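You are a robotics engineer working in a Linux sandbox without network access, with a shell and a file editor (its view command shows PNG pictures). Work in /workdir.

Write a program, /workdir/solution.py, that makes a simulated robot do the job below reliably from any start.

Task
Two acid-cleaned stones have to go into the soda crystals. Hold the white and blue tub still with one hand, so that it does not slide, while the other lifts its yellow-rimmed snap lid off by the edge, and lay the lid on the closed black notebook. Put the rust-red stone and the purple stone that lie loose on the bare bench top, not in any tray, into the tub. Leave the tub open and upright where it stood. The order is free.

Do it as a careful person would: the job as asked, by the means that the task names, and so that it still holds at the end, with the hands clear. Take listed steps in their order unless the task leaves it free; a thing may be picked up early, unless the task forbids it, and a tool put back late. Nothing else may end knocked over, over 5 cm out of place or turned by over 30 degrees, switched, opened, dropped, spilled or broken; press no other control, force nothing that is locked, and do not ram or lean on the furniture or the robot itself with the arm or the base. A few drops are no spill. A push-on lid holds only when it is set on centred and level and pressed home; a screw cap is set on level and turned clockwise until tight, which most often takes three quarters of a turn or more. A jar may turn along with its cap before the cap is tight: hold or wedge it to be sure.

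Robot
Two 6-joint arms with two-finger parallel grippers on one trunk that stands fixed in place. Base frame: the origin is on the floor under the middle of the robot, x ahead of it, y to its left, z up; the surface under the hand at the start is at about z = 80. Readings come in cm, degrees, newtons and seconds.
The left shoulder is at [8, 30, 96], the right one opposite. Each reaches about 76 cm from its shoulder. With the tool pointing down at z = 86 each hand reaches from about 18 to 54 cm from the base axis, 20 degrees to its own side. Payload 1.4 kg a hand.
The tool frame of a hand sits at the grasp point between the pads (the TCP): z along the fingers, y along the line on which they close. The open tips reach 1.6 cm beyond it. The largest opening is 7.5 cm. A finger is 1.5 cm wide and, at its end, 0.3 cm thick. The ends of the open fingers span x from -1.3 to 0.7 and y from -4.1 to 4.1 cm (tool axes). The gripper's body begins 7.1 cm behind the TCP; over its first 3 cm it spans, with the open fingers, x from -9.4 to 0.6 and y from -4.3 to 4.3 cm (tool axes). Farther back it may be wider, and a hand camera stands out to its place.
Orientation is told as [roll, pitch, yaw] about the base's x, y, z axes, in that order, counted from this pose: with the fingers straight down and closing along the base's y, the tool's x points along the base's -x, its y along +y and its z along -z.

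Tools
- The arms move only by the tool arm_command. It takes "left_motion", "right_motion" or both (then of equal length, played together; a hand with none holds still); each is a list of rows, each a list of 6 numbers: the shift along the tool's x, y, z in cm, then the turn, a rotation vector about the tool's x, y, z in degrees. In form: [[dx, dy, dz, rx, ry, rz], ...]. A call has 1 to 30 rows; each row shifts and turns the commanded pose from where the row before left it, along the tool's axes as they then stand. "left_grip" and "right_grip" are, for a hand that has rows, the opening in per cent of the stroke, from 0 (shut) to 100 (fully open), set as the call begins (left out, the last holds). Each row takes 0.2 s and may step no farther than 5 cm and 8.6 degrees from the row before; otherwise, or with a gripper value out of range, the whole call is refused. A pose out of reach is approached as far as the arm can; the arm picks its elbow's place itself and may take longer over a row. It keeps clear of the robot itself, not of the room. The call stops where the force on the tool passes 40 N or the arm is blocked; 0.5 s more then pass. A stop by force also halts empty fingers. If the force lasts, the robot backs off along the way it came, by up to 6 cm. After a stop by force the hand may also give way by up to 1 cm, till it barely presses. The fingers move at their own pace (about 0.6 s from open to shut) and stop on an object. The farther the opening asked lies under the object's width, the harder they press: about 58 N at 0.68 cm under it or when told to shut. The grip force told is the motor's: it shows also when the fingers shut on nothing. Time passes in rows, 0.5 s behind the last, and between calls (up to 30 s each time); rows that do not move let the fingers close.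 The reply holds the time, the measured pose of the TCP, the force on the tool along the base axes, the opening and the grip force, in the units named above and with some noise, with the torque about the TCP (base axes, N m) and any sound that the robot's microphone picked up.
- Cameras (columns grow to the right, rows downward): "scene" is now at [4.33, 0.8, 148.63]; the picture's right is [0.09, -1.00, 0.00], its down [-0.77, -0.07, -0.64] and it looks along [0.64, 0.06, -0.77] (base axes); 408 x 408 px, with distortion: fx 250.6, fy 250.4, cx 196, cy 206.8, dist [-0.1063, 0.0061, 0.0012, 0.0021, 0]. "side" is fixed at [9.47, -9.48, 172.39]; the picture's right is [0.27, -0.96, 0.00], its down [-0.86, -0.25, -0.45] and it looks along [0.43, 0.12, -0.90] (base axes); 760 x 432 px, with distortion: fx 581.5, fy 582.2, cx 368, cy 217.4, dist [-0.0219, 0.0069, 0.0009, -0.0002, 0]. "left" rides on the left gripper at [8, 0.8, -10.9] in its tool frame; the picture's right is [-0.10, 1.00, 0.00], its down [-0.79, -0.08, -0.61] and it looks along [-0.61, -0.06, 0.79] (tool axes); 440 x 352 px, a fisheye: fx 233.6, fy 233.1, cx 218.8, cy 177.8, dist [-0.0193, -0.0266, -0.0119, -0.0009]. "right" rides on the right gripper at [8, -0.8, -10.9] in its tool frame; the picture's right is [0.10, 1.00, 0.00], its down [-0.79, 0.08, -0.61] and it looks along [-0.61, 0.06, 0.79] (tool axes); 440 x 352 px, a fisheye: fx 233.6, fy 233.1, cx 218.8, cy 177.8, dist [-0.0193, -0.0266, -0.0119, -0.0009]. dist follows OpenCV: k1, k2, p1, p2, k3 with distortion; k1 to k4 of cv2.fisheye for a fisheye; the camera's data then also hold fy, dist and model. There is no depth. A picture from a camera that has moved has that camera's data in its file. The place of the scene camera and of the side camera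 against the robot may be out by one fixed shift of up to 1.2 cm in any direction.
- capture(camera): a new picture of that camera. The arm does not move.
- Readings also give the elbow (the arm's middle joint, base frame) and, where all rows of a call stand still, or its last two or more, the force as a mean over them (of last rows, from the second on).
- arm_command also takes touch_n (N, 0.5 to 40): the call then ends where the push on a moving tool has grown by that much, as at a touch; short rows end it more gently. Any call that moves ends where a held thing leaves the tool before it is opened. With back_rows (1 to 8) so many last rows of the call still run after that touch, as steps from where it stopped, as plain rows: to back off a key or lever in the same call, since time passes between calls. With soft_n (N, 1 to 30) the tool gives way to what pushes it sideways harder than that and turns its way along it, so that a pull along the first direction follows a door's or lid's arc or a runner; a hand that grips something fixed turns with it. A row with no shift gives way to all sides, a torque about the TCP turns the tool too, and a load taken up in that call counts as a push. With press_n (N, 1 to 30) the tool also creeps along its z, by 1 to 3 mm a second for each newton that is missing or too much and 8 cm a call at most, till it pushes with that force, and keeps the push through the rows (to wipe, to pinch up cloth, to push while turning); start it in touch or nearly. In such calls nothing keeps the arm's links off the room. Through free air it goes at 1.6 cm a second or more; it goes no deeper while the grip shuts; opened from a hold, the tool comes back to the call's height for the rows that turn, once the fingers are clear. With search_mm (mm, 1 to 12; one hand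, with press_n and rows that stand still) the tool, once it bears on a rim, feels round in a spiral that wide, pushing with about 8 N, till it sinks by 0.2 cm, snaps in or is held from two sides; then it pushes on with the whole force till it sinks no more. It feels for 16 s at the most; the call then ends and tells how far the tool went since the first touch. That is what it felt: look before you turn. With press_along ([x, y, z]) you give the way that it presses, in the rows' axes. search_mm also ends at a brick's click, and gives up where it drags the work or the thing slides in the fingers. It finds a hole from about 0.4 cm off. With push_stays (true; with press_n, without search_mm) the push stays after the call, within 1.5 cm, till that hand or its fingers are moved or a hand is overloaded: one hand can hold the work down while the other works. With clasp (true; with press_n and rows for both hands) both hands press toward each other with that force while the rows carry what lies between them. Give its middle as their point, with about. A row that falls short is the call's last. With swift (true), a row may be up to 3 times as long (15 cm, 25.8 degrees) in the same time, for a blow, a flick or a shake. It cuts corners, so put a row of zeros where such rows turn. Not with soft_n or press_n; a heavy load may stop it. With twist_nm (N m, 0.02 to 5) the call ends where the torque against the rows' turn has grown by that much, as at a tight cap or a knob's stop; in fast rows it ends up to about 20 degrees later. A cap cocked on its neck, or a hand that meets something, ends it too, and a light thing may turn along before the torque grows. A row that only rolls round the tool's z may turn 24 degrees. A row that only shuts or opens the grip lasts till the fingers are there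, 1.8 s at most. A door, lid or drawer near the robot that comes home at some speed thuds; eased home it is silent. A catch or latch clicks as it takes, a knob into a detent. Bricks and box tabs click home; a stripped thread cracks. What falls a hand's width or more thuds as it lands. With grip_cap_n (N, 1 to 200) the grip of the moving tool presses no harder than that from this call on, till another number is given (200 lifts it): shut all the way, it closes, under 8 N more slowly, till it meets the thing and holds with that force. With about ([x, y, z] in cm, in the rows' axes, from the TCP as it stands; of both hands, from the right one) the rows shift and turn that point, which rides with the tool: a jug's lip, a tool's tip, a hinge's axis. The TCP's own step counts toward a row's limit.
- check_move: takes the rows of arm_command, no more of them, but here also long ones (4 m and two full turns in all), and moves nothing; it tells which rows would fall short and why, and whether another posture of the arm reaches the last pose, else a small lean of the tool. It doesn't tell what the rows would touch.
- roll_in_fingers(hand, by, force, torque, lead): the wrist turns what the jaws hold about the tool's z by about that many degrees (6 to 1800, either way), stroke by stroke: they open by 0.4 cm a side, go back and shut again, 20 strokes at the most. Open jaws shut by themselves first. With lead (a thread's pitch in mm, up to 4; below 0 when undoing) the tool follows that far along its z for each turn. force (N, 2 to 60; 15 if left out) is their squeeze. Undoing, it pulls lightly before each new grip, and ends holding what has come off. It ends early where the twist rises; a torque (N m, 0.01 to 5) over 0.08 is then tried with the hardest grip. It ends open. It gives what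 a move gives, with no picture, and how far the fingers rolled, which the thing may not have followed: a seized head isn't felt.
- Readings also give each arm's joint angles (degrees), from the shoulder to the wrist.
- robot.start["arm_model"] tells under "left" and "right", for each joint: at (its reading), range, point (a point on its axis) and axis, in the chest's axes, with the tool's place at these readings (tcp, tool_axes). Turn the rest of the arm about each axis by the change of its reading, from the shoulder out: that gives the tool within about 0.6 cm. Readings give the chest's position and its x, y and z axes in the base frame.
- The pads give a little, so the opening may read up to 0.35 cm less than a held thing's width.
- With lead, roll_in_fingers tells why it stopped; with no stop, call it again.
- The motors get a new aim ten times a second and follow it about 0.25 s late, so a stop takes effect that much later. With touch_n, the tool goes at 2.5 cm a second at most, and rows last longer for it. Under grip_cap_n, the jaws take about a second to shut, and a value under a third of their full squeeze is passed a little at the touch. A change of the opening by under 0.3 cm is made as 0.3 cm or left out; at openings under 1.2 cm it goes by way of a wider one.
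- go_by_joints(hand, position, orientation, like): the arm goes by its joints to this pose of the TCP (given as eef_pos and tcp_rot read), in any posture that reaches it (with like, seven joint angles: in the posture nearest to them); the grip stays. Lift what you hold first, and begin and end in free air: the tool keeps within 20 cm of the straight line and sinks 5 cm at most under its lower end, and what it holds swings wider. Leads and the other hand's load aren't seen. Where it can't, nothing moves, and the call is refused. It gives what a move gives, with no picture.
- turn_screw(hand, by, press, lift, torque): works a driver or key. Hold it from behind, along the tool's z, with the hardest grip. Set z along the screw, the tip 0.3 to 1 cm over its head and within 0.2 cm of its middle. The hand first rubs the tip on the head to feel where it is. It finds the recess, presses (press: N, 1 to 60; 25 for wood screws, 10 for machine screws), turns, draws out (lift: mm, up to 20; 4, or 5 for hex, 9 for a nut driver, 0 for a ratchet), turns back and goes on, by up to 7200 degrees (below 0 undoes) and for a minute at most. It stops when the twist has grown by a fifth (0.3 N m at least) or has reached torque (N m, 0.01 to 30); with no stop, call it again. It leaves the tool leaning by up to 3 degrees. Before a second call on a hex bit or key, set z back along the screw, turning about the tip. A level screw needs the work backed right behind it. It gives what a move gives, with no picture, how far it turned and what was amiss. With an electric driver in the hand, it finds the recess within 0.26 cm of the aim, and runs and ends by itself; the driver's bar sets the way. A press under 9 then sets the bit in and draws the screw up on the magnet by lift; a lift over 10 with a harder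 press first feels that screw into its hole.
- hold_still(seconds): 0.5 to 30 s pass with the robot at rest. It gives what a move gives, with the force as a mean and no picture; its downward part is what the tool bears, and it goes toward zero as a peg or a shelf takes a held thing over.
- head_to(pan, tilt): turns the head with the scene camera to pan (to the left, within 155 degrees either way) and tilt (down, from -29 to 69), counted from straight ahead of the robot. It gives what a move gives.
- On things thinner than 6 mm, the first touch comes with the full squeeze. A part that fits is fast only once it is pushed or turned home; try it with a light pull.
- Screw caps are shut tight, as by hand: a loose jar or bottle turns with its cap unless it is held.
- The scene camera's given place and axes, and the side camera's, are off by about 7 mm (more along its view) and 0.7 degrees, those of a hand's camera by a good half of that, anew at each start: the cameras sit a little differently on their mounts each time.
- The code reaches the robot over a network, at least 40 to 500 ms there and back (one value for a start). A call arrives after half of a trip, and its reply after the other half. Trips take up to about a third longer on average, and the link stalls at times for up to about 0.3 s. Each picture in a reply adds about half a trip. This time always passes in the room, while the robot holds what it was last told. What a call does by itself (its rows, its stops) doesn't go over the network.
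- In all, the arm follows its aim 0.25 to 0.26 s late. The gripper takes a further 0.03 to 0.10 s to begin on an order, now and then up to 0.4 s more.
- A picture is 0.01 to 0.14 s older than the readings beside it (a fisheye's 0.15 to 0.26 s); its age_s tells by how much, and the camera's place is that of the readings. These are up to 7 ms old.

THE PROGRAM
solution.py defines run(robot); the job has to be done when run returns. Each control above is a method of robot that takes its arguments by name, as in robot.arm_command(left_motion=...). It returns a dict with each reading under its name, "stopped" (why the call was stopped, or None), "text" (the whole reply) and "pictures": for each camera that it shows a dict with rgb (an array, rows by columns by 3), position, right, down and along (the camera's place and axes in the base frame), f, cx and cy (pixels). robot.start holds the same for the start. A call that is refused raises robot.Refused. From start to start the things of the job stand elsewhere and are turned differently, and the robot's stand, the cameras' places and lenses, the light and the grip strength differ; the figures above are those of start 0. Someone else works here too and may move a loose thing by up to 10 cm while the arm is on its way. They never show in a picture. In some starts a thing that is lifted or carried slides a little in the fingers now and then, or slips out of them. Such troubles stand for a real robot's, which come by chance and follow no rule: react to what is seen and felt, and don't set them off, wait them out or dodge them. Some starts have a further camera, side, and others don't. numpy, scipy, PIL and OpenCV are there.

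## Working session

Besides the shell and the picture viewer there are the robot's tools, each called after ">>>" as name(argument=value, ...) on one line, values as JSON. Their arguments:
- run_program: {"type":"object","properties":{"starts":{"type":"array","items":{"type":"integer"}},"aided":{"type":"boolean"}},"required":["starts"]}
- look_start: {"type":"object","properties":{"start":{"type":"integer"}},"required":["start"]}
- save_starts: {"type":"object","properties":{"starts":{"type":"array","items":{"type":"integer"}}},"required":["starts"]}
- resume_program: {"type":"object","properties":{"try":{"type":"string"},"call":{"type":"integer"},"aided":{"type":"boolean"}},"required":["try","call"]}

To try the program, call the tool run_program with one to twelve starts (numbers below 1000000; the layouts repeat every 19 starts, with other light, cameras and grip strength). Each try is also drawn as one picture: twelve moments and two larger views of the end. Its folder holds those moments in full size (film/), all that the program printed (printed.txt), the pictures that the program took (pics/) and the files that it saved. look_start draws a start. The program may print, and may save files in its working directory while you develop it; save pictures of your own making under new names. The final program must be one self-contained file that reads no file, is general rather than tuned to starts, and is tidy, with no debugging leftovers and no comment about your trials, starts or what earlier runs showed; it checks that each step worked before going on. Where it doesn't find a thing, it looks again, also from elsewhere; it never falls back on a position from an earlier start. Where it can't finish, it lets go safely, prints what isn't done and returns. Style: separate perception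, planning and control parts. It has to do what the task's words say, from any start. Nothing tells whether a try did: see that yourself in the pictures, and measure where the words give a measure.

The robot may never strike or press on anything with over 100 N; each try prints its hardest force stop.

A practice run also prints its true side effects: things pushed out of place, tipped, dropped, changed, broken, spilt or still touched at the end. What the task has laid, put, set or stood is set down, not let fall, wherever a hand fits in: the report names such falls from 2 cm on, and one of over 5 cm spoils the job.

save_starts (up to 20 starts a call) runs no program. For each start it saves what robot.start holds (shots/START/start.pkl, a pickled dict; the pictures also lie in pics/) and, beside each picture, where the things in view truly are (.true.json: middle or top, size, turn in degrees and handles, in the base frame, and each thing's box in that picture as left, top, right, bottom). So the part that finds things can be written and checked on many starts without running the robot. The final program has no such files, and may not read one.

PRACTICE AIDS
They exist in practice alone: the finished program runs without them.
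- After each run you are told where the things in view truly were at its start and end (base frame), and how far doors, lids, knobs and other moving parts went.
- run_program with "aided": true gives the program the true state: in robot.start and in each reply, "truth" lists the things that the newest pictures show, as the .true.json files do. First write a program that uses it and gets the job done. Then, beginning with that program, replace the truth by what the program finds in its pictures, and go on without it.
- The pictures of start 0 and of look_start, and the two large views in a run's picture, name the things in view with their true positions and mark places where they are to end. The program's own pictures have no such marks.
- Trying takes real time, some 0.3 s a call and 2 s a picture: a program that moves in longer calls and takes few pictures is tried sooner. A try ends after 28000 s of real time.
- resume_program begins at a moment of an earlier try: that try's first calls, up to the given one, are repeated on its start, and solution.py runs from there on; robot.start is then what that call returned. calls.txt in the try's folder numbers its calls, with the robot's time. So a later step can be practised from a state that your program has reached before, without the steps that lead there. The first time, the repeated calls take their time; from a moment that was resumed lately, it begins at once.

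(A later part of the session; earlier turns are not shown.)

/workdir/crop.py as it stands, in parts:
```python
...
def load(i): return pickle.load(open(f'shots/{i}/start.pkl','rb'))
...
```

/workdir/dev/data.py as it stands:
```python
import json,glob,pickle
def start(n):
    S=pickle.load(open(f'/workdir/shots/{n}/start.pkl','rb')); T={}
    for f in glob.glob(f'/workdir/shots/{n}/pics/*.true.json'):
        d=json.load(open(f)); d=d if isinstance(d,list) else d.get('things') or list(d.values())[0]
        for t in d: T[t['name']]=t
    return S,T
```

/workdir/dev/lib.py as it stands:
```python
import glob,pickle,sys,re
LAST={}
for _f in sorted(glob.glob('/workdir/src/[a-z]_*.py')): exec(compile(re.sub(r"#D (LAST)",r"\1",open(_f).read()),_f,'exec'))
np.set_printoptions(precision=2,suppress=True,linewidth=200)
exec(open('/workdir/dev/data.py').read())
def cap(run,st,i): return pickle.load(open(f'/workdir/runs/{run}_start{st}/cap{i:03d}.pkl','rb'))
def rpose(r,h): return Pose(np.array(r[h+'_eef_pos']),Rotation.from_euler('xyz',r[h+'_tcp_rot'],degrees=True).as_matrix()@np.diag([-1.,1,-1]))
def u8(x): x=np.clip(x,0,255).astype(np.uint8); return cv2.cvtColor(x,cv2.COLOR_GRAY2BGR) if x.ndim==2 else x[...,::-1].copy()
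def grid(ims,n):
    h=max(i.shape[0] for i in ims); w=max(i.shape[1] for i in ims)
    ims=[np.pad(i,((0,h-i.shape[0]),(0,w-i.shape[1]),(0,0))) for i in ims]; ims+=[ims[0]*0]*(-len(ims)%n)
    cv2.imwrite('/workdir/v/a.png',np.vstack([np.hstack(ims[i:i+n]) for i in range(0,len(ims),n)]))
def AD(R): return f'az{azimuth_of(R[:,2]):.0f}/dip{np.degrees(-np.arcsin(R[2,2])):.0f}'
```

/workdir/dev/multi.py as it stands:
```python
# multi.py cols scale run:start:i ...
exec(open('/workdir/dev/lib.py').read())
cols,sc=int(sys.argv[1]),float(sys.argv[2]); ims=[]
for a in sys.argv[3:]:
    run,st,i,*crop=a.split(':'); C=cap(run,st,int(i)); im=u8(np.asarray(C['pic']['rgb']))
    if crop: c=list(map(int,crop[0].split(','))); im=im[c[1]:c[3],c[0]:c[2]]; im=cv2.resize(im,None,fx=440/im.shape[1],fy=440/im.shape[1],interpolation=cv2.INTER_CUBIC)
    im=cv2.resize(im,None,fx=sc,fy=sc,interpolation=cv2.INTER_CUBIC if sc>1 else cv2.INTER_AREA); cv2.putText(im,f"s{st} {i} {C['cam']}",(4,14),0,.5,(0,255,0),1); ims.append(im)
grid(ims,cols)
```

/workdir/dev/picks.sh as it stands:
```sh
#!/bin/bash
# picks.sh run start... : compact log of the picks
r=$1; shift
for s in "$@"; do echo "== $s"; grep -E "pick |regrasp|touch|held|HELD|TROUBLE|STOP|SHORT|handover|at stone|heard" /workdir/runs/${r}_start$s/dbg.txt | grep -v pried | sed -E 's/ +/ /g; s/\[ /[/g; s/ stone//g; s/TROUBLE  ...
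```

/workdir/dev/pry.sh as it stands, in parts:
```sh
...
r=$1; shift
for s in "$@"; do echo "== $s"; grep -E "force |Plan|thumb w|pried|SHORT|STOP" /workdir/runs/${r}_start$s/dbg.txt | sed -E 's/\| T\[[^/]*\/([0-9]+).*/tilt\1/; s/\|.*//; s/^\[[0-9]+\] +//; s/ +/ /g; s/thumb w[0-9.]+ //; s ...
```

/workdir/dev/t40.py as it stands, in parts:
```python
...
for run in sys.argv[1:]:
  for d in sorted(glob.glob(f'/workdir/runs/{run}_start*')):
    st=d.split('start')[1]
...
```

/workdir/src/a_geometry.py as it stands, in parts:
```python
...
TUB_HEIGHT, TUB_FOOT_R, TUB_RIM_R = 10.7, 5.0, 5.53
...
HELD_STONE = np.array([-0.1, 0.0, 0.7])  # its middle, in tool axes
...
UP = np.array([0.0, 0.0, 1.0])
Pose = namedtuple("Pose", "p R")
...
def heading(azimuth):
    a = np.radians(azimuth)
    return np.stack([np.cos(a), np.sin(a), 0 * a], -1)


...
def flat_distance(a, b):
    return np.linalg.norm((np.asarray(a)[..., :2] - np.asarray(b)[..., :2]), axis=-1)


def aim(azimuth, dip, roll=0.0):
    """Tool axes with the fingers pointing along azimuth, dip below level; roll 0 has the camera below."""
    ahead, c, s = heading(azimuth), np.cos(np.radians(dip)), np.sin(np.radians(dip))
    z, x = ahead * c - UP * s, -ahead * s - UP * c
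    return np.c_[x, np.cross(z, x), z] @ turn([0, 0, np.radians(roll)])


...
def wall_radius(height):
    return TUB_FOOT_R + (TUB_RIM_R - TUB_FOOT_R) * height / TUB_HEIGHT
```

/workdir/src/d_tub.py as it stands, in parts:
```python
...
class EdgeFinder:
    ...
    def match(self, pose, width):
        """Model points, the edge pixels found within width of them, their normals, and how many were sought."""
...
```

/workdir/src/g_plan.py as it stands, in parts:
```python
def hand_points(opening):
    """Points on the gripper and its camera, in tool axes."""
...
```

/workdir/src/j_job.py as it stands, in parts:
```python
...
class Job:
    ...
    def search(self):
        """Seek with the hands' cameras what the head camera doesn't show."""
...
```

View /workdir/runs/048_start116/film.png

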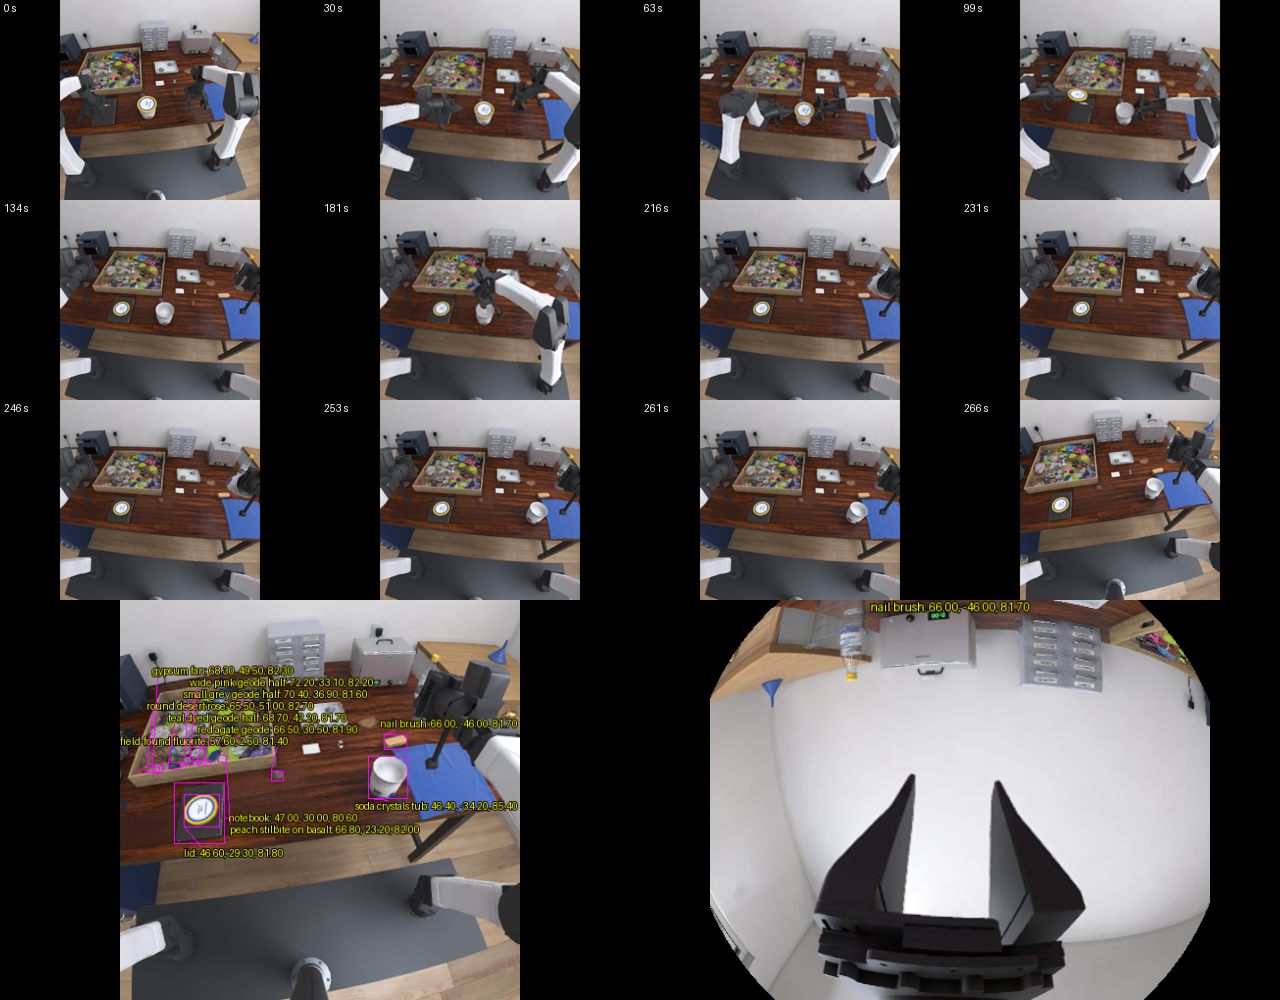

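```bash
cd /workdir && for s in 116 117 118 119 121 124 126 127 128 129 131 132; do echo -n "$s: "; grep -E "^\[[0-9]+\] (release|in |out|HELD)" runs/048_start$s/dbg.txt | sed -E 's/^\[[0-9]+\] //; s/ [JF]\[[^]]*\]\/[0-9]+//g; s/release ([0-9.]+) \[[^]]*\] az-?[0-9]+/R\1/; s/ +/ /g; s/\| *$//' | tr '\n' ';' | cut -c1-330; echo; done; python3 dev/multi.py 3 1.1 048:116:28 048:116:29 048:116:30
```

```text
116: R4.90/dip66 ;HELD [-0.32 -0.08 0.73] ;in [-0.07 -0.2 -0.11] 3.17 ;out | T[42.3 -1.2 93.0]/4;

117: R6.10/dip72 ;HELD [-0.21 -0.11 0.71] ;in [-0.14 0.08 0.03] 4.38 ;out | T[44.5 13.6 85.4]/0;R6.30/dip56 ;HELD [-0.75 0.01 1.29] ;in [-0.68 -0.45 0.09] 3.35 ;out ;

118: R5.30/dip72 ;HELD [-0.67 -0.1 0.92] ;in [-0.06 -0. 0.19] 3.34 ;out | T[53.6 16.4 85.4]/0;R5.60/dip72 ;HELD [-0.79 -0.03 0.95] ;in [-0.63 0.41 -0.01] 3.53 ;out | T[53.4 16.5 85.4]/0;

119: R6.10/dip72 ;HELD [-0.11 -0.11 0.89] ;in [ 0.28 -0.09 0.55] 4.34 ;out | T[51.0 10.1 85.4]/0;R5.60/dip72 ;HELD [0.01 0.01 0.68] ;in [ 0.32 -0.1 0.42] 3.67 ;out | T[51.9 9.5 85.4]/0;

121: R6.30/dip66 ;HELD [-0.02 0.06 0.55] ;in [0.07 0.26 0.08] 4.25 ;out | T[39.7 9.3 85.4]/0;R5.60/dip61 ;HELD [ 0.04 -0.06 0.58] ;in [0.14 0.22 0.37] 3.35 ;out | T[40.1 9.6 85.4]/0;

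124: R4.90/dip66 ;HELD [-1.48 -0.21 1.79] ;in [-0.47 0.29 0.23] 3.00 ;out | T[50.2 12.8 85.4]/0;R5.60/dip72 ;HELD [-1.44 -0.02 1.42] ;in [-0.67 0.6 0.82] 3.10 ;out | T[50.1 13.1 85.4]/0;

126: R4.90/dip66 ;HELD [-1.72 -0.15 1.44] ;in [-0.52 -0.05 0.26] 3.11 ;out | T[44.3 16.1 85.4]/0;R5.60/dip72 ;HELD [-1.9 -0.3 2.06] ;in [0.13 0.05 0.6 ] 2.91 ;out | T[44.3 16.0 85.4]/0;

127: R5.70/dip72 ;HELD [-0.32 -0.04 0.83] ;in [0.01 0.07 0.13] 3.72 ;out | T[47.3 -0.3 85.4]/0;R5.60/dip72 ;HELD [ 0.2 -0.06 0.44] ;in [-0.28 0.11 -0.19] 3.08 ;out | T[45.9 -1.2 85.4]/0;

128: R7.10/dip56 ;HELD [-0.79 0.04 0.95] ;in [-0.17 -0.24 -0.2 ] 4.70 ;out | T[43.3 11.8 85.4]/0;R5.80/dip66 ;HELD [ 0.17 -0.01 0.65] ;in [ 0.51 -0.22 0.71] 3.97 ;out | T[44.3 11.5 85.4]/0;

129: R6.20/dip56 ;HELD [-0.87 -0.06 1.47] ;in [-0.2 0.05 0.22] 3.19 ;out ;R6.80/dip56 ;HELD [-0.04 -0.09 0.61] ;in [ 0.08 -0.23 0.09] 4.03 ;out | T[56.1 6.0 85.4]/0;

131: R6.20/dip72 ;HELD [ 0.37 -0.03 0.48] ;in [ 0.26 -0.02 0.33] 4.46 ;out | T[43.3 12.1 85.4]/0;R6.70/dip56 ;HELD [-0.69 -0.08 1.25] ;in [ 0.2 -0.05 0.22] 3.97 ;out | T[43.4 12.2 85.4]/0;

132: R6.60/dip61 ;HELD [ 0.02 -0.02 0.6 ] ;in [ 0.02 -0.04 0.09] 4.32 ;out | T[56.5 13.7 85.4]/0;R5.60/dip61 ;HELD [-0.11 0.04 0.86] ;in [0.05 0.07 0.2 ] 3.33 ;out | T[56.9 13.6 85.4]/0;
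```

View /workdir/v/a.png

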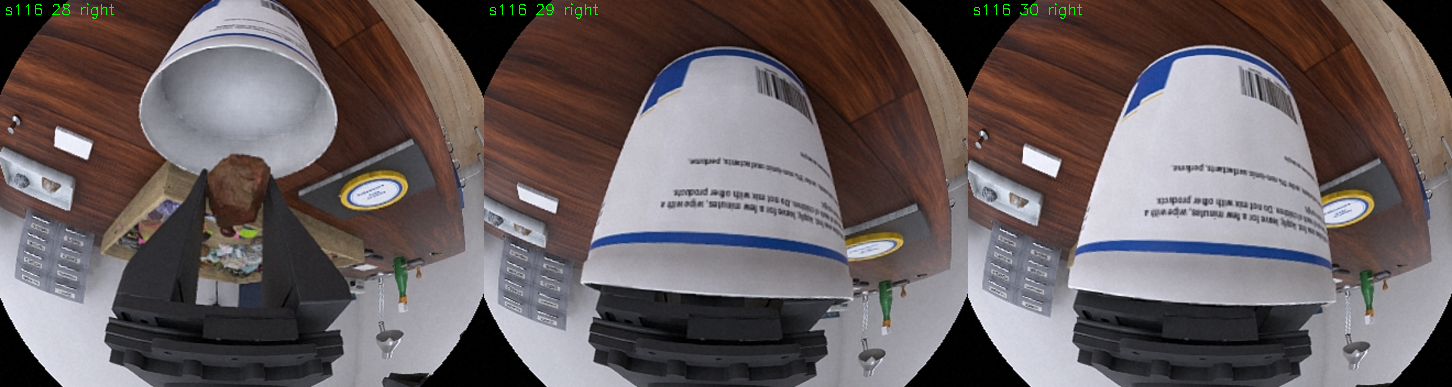

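```bash
cd /workdir && cat > /tmp/q.py <<'E'
exec(open('/workdir/dev/lib.py').read())
def h(dip,opening,need):
    spots = np.array([heading(0) * ahead + UP * height for height in np.arange(4.4, 11, 0.1) for ahead in np.arange(-1.6, 2.3, 0.2)])
    R=aim(0,dip); points = spots[:, None] + (hand_points(opening) - HELD_STONE) @ R.T
    radius, above = np.hypot(points[..., 0], points[..., 1]), np.maximum(points[..., 2] - TUB_HEIGHT, 0)
    inside = np.maximum(wall_radius(points[..., 2] - above) - 0.15 - radius, 0)
    room = np.hypot(above, np.where(radius < 8, inside, radius - 8)).min(1)
    s=spots[np.where(room > need, spots[:, 2] - room, np.inf).argmin()]; return f'{s[2]:.1f}({s[0]:+.1f})'
for w in (3.1,3.8,4.6):
  for need in (.5,.9,1.2):
    print(w,need,*[f'{d}:{h(d,w+1,need)}' for d in (85,78,72,66,56,48,40)])
E
python3 /tmp/q.py
```

```text
3.1 0.5 85:5.7(-1.6) 78:5.5(-0.6) 72:5.3(+0.2) 66:5.5(+1.0) 56:5.6(+2.0) 48:6.9(+2.2) 40:7.9(+2.2)
3.1 0.9 85:6.6(-1.4) 78:6.4(-0.6) 72:6.3(+0.2) 66:6.5(+0.8) 56:6.8(+1.8) 48:7.6(+2.2) 40:8.5(+2.2)
3.1 1.2 85:7.3(-1.4) 78:7.0(-0.4) 72:7.1(-0.0) 66:7.2(+0.8) 56:7.5(+1.6) 48:8.1(+2.0) 40:9.0(+2.0)
3.8 0.5 85:6.2(-1.4) 78:5.9(-0.6) 72:6.0(+0.4) 66:5.8(+1.0) 56:6.4(+2.0) 48:7.2(+2.2) 40:8.2(+2.2)
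3.8 0.9 85:7.1(-1.4) 78:6.8(-0.4) 72:6.9(+0.2) 66:7.0(+0.8) 56:7.5(+1.6) 48:8.0(+2.0) 40:8.7(+2.2)
3.8 1.2 85:7.7(-1.0) 78:7.7(-0.4) 72:7.6(+0.2) 66:7.8(+0.6) 56:8.1(+1.4) 48:8.6(+1.8) 40:9.3(+1.8)
4.6 0.5 85:6.8(-1.2) 78:6.5(-0.2) 72:6.6(+0.4) 66:6.8(+1.0) 56:7.1(+1.8) 48:7.7(+2.2) 40:8.6(+2.2)
4.6 0.9 85:7.6(-1.0) 78:7.6(-0.4) 72:7.5(+0.2) 66:7.7(+0.8) 56:8.2(+1.4) 48:8.6(+1.8) 40:9.3(+1.8)
4.6 1.2 85:8.5(-1.0) 78:8.2(-0.4) 72:8.3(-0.0) 66:8.4(+0.6) 56:8.9(+1.0) 48:9.3(+1.4) 40:9.8(+1.4)
```

```bash
cd /workdir && grep -H "\] release" runs/04*/dbg.txt runs/03*/dbg.txt | awk '{print $3,$1}' | sort -rn | head -6; python3 - <<'E'
import pickle
for i in (28,29,30):
    r=pickle.load(open(f'/workdir/runs/048_start116/cap{i:03d}.pkl','rb'))['r']; print(r['right_gripper_width'],r['right_grip_force'],r['right_ft_force'])
E
W=330 dev/picks.sh 048 119 129 124 126 127; python3 dev/t40.py 048 | cut -c5-120
```

```text
9.10 runs/038_start6/dbg.txt:[72]
9.10 runs/038_start6/dbg.txt:[67]
9.00 runs/038_start6/dbg.txt:[93]
9.00 runs/034_start0/dbg.txt:[12]
8.00 runs/047_start25/dbg.txt:[82]
8.00 runs/047_start20/dbg.txt:[57]
3.17 58.1 [0.3, 0.0, -0.2]
3.17 57.8 [-0.9, -0.4, 1.2]
3.71 0.1 [0.8, -0.3, -5.3]
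== 119
[24] pick rust-red left az-3/dip52 7.50 3.57 direct ; regrasp az-4/dip46 7.50 3.17 ; touch 80.73 [0.39 0.59 0.65 0.16 0.05] [1 -3 7] ; at [0.05 0 0.07] ; [28] held 4.34 4.34 | J[56.2 -3.6 83.5]/1; HELD [-0.11 -0.11 0.89] ; 
[34] pick purple right az15/dip52 7.50 4.00 relay ; [34] handover [44 -6 81.4] az32/dip68 ; regrasp az14/dip52 7.50 4.00 ; touch 80.77 [0.64 0.68 0.29 0.14 0.04] [4 -0 7] ; at [-0.06 0.07 0.14] ; [38] held 0.00 0.00 | F[62.4 -16.1 81.4]/0; !! right lost the purple ; 
[39] pick purple right az-15/dip60 7.50 4.07 relay ; [39] handover [44 -6 81.4] az32/dip68 ; regrasp az-16/dip52 7.50 3.57 ; touch 80.83 [0.5 0.59 0.37 0.03 0.06] [3 2 7] ; at [0.04 0.01 0.11] ; [43] held 3.90 3.90 | F[61.9 -16.3 83.7]/2; touch 80.75 [0.49 0.63 0.67 0.58 0.34 0.13 0.05] [0 -1 9] | J[51.7 9.8 82.9]/18 F[45.4 -7.2
[44] pick purple left az-44/dip68 7.50 5.00 direct ; regrasp az-45/dip68 7.50 5.00 ; touch 80.53 [0.62 0.8 0.45 0.07 0.04] [5 -5 6] | J[51.7 9.7 82.9]/18; at [0.03 -0.01 0.02] | J[51.7 9.7 82.8]/18; [48] held 3.67 3.67 | J[51.7 9.7 82.8]/19 F[44.2 -7.3 84.1]/1; HELD [0.01 0.01 0.68] ; 
== 129
[26] pick rust-red left az6/dip41 7.50 0.02 direct ; regrasp az5/dip41 7.50 -0.19 ; touch 80.01 [0.36 0.86 0.63 0.57 0.13 0.03] [-6 3 6] ; at [0.09 0.12 0.09] ; [30] held 3.19 3.19 | J[58.0 -5.5 83.5]/1; HELD [-0.87 -0.06 1.47] ; 
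[35] pick purple right az17/dip52 7.50 4.00 relay ; [35] handover [44 21 81.4] az53/dip46 ; regrasp az16/dip52 7.50 4.00 ; touch 80.65 [0.42 0.56 0.59 0.15 0.05] [1 0 6] | J[58.1 5.2 83.0]/9; at [-0.02 -0.06 0.05] | J[58.1 5.2 83.0]/8; [39] held 3.50 3.50 | F[62.7 -14.5 83.5]/1; touch 81.73 [0.17 0.82 0.44 -0.03 -0 ] [2 3 4] | J
[40] pick purple left az-16/dip68 7.50 5.00 direct ; regrasp az-16/dip68 7.50 5.00 ; touch 80.98 [0.41 0.78 0.23 0.04 0.11] [-2 -0 11] | J[58.1 5.1 82.9]/6; at [-0.06 -0.12 0.11] ; [44] held 0.00 0.00 | F[46.2 18.5 81.4]/0; !! left lost the purple ; 
[45] pick purple left az-46/dip68 7.50 4.57 direct ; regrasp az-46/dip68 7.50 4.57 ; touch 79.86 [0.44 0.61 0.63 0.58 0.23 0.03 0.02] [0 2 11] | J[58.1 5.1 82.8]/5; at [0.07 0.09 -0.02] ; [49] held 4.03 4.03 | F[45.7 18.6 84.1]/1; HELD [-0.04 -0.09 0.61] ; 
== 124
[34] pick purple left az-37/dip52 7.50 4.00 direct ; regrasp az-36/dip60 7.50 4.50 ; touch 79.65 [0.49 0.44 0.9 0.58 0.29 -0 0.11] [-5 3 7] ; at [0.13 -0 0.14] ; [38] held 3.00 3.00 | F[55.0 -7.2 83.2]/8; HELD [-1.48 -0.21 1.79] ; 
[44] pick rust-red right az12/dip68 7.50 5.00 relay ; [44] handover [44 -6 81.4] az32/dip68 ; regrasp az12/dip68 7.50 5.00 ; touch 79.89 [0.54 0.59 0.61 0.57 0.24 0.06 0.04] [3 -0 9] ; at [0 -0.12 0.06] ; [48] held 4.38 4.38 | J[55.2 -19.8 83.5]/1; touch 79.90 [0.49 0.73 0.53 0.52 0.44 0.04 0.05] [-2 -2 9] | J[43.1 -5.4 81.4]/1 
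[49] pick rust-red left az-43/dip68 7.50 5.00 direct ; regrasp az-42/dip68 7.50 5.00 ; touch 79.64 [0.54 0.67 0.52 0.72 0.55 0.01 0.03] [2 -2 8] | F[51.9 11.9 82.9]/8; at [0.11 0.09 -0.05] ; [53] held 3.10 3.10 | J[43.5 -5.3 83.4]/2; HELD [-1.44 -0.02 1.42] ; 
== 126
[27] pick rust-red left az-51/dip68 7.50 5.00 direct ; regrasp az-50/dip68 7.50 5.00 ; touch 79.33 [0.53 0.53 0.62 0.63 0.56 0.22 0.02] [-1 -1 7] ; at [0.09 -0.19 0.06] ; [31] held 3.14 3.11 | J[37.7 -9.5 83.4]/2; HELD [-1.72 -0.15 1.44] ; 
[37] pick purple left az-37/dip60 7.50 4.50 direct ; regrasp az-36/dip60 7.50 4.50 ; touch 79.10 [0.46 0.73 0.48 0.61 0.69 0.61 -0 -0 ] [4 -3 6] | J[46.3 15.1 83.1]/4; at [0.19 -0.1 0.01] | J[46.3 15.0 83.1]/4; [41] held 2.91 2.91 | F[53.4 -5.4 83.1]/5; HELD [-1.9 -0.3 2.06] ; 
== 127
[24] pick rust-red right az-5/dip46 7.50 -4.74 direct ; !! rust-red isn't where it was seen ; 
[26] pick purple right az25/dip37 7.50 -6.23 direct ; regrasp az25/dip41 7.50 -5.20 ; touch 79.78 [0.35 0.68 0.63 0.55 0.37 0.11 0.06] [-3 -2 4] ; at [0.01 -0.13 -0.05] ; [30] held 3.76 3.72 | F[66.7 -2.1 82.8]/2; HELD [-0.32 -0.04 0.83] ; 
[36] pick rust-red left az-79/dip46 6.50 -7.69 direct ; regrasp az-79/dip46 6.50 -7.54 ; touch 79.67 [0.82 0.57 0.63 0.85 0.24 0.05 0.03] [1 1 6] | F[46.1 -1.0 82.8]/7; at [0.17 -0.13 0.06] | F[46.1 -1.1 82.8]/7; [40] held 3.08 3.08 | J[57.4 -0.5 83.2]/1; HELD [0.2 -0.06 0.44] ; SHORT left row 3: joint 4 at its end (1 is at the 
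116 25 right jasp az10/dip68 r49 ahead -0.12 lat +0.39 touch 79.81 held 3.19 3.19  HELD [-0.32 -0.08 0.73] 
117 26 left jasp az-25/dip68 r51 ahead -0.29 lat -0.10 touch 79.92 held 4.38 4.38  HELD [-0.21 -0.11 0.71] 
117 35 right fluo az4/dip45 r64 ahead +0.36 lat +1.04 touch 79.46 held 3.35 3.35  HELD [-0.75 0.01 1.29] 
118 26 left jasp az-46/dip68 r52 ahead +0.42 lat -0.62 touch 79.89 held 3.34 3.34  HELD [-0.67 -0.1 0.92] 
118 36 right fluo az11/dip46 r60 ahead -0.16 lat -0.09 touch 80.36 held 4.03 4.03  
118 41 left fluo az-38/dip68 r47 ahead +0.22 lat -0.73 touch 79.71 held 3.57 3.57  HELD [-0.79 -0.03 0.95] 
119 27 left jasp az-4/dip46 r59 ahead -0.09 lat +0.90 touch 80.73 held 4.34 4.34  HELD [-0.11 -0.11 0.89] 
119 37 right fluo az14/dip52 r58 ahead -0.96 lat -0.40 touch 80.77 held 0.00 0.00  
119 42 right fluo az-16/dip52 r56 ahead -0.51 lat -0.60 touch 80.83 held 3.90 3.90  
119 47 left fluo az-45/dip68 r53 ahead -0.64 lat +0.92 touch 80.53 held 3.67 3.67  HELD [0.01 0.01 0.68] 
121 37 right jasp az32/dip68 r38 ahead -0.81 lat +0.11 touch 80.12 held 4.28 4.28  HELD [-0.02 0.06 0.55] 
121 46 right fluo az33/dip67 r46 ahead -0.62 lat -0.22 touch 80.16 held 3.35 3.35  HELD [ 0.04 -0.06 0.58] 
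124 37 left fluo az-36/dip60 r58 ahead +1.21 lat -1.13 touch 79.65 held 3.00 3.00  HELD [-1.48 -0.21 1.79] 
124 47 right jasp az11/dip68 r48 ahead -0.09 lat +0.24 touch 79.89 held 4.38 4.38  
124 52 left jasp az-42/dip68 r49 ahead +0.58 lat -1.13 touch 79.64 held 3.10 3.10  HELD [-1.44 -0.02 1.42] 
126 30 left jasp az-50/dip68 r47 ahead +1.17 lat -1.52 touch 79.33 held 3.14 3.11  HELD [-1.72 -0.15 1.44] 
126 40 left fluo az-36/dip60 r56 ahead +1.13 lat -1.47 touch 79.10 held 2.91 2.91  HELD [-1.9 -0.3 2.06] 
127 29 right fluo az25/dip41 r65 ahead -0.12 lat +0.16 touch 79.78 held 3.76 3.72  HELD [-0.32 -0.04 0.83] 
127 39 left jasp az-79/dip46 r59 ahead -0.47 lat +0.51 touch 79.67 held 3.08 3.08  HELD [ 0.2 -0.06 0.44] 
128 31 right jasp az17/dip68 r51 ahead +0.42 lat +0.81 touch 79.38 held 4.70 4.70  HELD [-0.79 0.04 0.95] 
128 41 left fluo az-14/dip52 r57 ahead -0.48 lat +0.98 touch 80.72 held 3.97 3.97  HELD [ 0.17 -0.01 0.65] 
129 29 left jasp az5/dip41 r61 ahead +0.49 lat -0.04 touch 80.01 held 3.19 3.19  HELD [-0.87 -0.06 1.47] 
129 38 right fluo az16/dip52 r57 ahead -0.52 lat +0.15 touch 80.65 held 3.50 3.50  
129 43 left fluo az-17/dip68 r36 ahead +1.18 lat +0.24 touch 80.98 held 0.00 0.00  
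129 48 left fluo az-45/dip68 r40 ahead -0.41 lat -0.01 touch 79.86 held 4.03 4.03  HELD [-0.04 -0.09 0.61] 
131 25 left jasp az-45/dip60 r56 ahead -1.13 lat +0.78 touch 80.37 held 4.46 4.46  HELD [ 0.37 -0.03 0.48] 
131 34 right fluo az16/dip52 r58 ahead +0.02 lat +0.41 touch 79.45 held 3.97 3.97  HELD [-0.69 -0.08 1.25] 
132 28 left jasp az-12/dip60 r55 ahead -0.69 lat -0.08 touch 79.93 held 4.32 4.32  HELD [ 0.02 -0.02 0.6 ] 
132 37 left fluo az-31/dip41 r64 ahead -0.26 lat +0.52 touch 79.94 held 3.33 3.33  HELD [-0.11 0.04 0.86] 
```

```bash
cd /workdir && cat > dev/t47.py <<'E'
exec(open('/workdir/dev/lib.py').read())
def room(P,opening):
    points=P.p+hand_points(opening)@P.R.T
    radius, above = np.hypot(points[..., 0], points[..., 1]), np.maximum(points[..., 2] - TUB_HEIGHT, 0)
    inside = wall_radius(points[..., 2] - above) - 0.15 - radius
    return np.where(above>0,np.hypot(above,np.where(radius<8,np.maximum(inside,0),radius-8)),inside).min()
for run in sys.argv[1:]:
  for d in sorted(glob.glob(f'/workdir/runs/{run}_start*')):
    st=d.split('start')[1]; L=open(d+'/dbg.txt').read().splitlines()
    for n,l in enumerate(L):
        if re.match(r'\[\d+\] out',l):
            i=int(l[1:l.index(']')]); A,B=cap(run,st,i-1),cap(run,st,i); s=B['cam']; w0,w1=A['r'][s+'_gripper_width'],B['r'][s+'_gripper_width']
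            rel=[x for x in L[:n] if '] release' in x][-1]; t=[x for x in L[n-3:n] if ' open ' in x and 'tcp' in x]
            if not t: continue
            tcp=np.array(re.search(r'tcp \[([^\]]*)\]',t[-1])[1].split(),float); R=rpose(A['r'],s).R
            best=max(room(Pose(tcp+[x,y,0],R),w0+1) for x in np.arange(-1,1.1,.1) for y in np.arange(-1,1.1,.1))
            T=[np.array(x['centre']) for c in (cap(run,st,i-2),B) for x in c['truth'] or [] if x['name'].startswith('soda')]
            print(st,rel.split()[2],rel.split('|')[0].split()[-1],f'w{w0} +{w1-w0:.2f} room {room(Pose(tcp,R),w0+1):.2f} centred {best:.2f}','moved %.1f'%flat_distance(*T) if len(T)==2 else '')
E
python3 dev/t47.py 048 047
```

```text
116 4.90 az38/dip66 w3.17 +0.54 room -7.17 centred -5.80 moved 0.7
117 6.10 az-22/dip72 w4.38 +1.00 room 0.44 centred 0.48 moved 0.5
117 6.30 az48/dip56 w3.35 +1.00 room -7.58 centred -6.18 moved 0.4
118 5.30 az-15/dip72 w3.34 +0.99 room 0.39 centred 0.51 moved 0.2
118 5.60 az-15/dip72 w3.53 +1.03 room 0.25 centred 0.47 moved 0.2
119 6.10 az-24/dip72 w4.34 +0.99 room 0.43 centred 0.60 moved 0.9
119 5.60 az-25/dip72 w3.67 +0.98 room 0.41 centred 0.61 moved 1.1
121 6.30 az50/dip66 w4.25 +1.01 room 0.40 centred 0.42 moved 0.8
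121 5.60 az50/dip61 w3.35 +1.01 room -6.46 centred -5.09 moved 0.5
124 4.90 az-20/dip66 w3.0 +1.00 room 0.29 centred 0.51 moved 0.1
124 5.60 az-20/dip72 w3.1 +1.00 room 0.56 centred 0.93 moved 0.3
126 4.90 az-18/dip66 w3.11 +1.01 room 0.23 centred 0.45 moved 0.3
126 5.60 az-19/dip72 w2.91 +0.98 room 0.66 centred 0.90 moved 0.1
127 5.70 az36/dip72 w3.72 +1.00 room 0.46 centred 0.46 moved 0.4
127 5.60 az-38/dip72 w3.08 +1.00 room 0.47 centred 0.59 moved 0.2
128 7.10 az48/dip56 w4.7 +0.98 room -7.06 centred -5.69 moved 0.1
128 5.80 az-28/dip66 w3.97 +0.99 room -6.54 centred -5.23 moved 1.0
129 6.20 az-25/dip56 w3.19 +0.99 room -7.13 centred -5.91 moved 0.2
129 6.80 az-26/dip56 w4.03 +1.01 room -6.76 centred -5.56 moved 0.1
131 6.20 az-26/dip72 w4.46 +1.00 room 0.40 centred 0.52 moved 1.0
131 6.70 az48/dip56 w3.97 +0.99 room -6.76 centred -5.39 moved 0.1
132 6.60 az-18/dip61 w4.32 +0.99 room -6.71 centred -5.36 moved 0.2
132 5.60 az-18/dip61 w3.33 +0.99 room -6.56 centred -5.40 moved 0.4
0 4.90 az-20/dip66 w2.98 +1.02 room -7.00 centred -5.86 moved 0.1
0 5.60 az-19/dip72 w3.22 +1.00 room 0.38 centred 0.66 moved 0.0
1 7.20 az-18/dip48 w3.22 +1.00 room -8.90 centred -7.78 moved 0.0
1 7.70 az-18/dip48 w4.18 +1.00 room -8.98 centred -7.83 moved 0.1
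11 5.40 az-26/dip72 w3.38 +1.00 room 0.40 centred 0.65 moved 0.1
11 5.60 az-26/dip72 w3.42 +1.00 room 0.51 centred 0.65 moved 0.3
13 5.40 az36/dip72 w3.38 +1.01 room 0.38 centred 0.57 moved 0.6
13 5.60 az37/dip72 w3.32 +1.01 room 0.53 centred 0.60 moved 0.4
16 4.90 az39/dip66 w3.14 +0.99 room -7.01 centred -5.65 moved 0.8
16 5.60 az39/dip66 w3.3 +0.99 room -6.73 centred -5.38 moved 1.0
2 5.00 az39/dip66 w3.19 +0.99 room -6.65 centred -5.30 moved 0.3
2 5.80 az-39/dip66 w3.88 +1.02 room 0.48 centred 0.61 moved 0.4
20 7.80 az-18/dip44 w3.2 +1.00 room -9.28 centred -8.15 moved 0.0
20 8.00 az-18/dip44 w3.96 +1.00 room -9.18 centred -8.04 moved 0.1
25 7.70 az-13/dip44 w3.13 +1.00 room -9.00 centred -7.91 moved 0.0
25 8.00 az-13/dip44 w4.05 +1.00 room -8.69 centred -7.64 moved 0.0
4 4.90 az-15/dip66 w3.04 +1.02 room 0.38 centred 0.53 moved 0.2
6 7.50 az-14/dip44 w2.92 +1.00 room -9.33 centred -8.26 moved 0.1
8 7.10 az38/dip56 w4.62 +1.00 room -6.85 centred -5.49 moved 0.0
9 6.20 az-12/dip72 w4.64 +1.01 room 0.42 centred 0.42 moved 0.8
9 5.90 az-12/dip66 w4.07 +1.01 room 0.35 centred 0.56 moved 0.5
```

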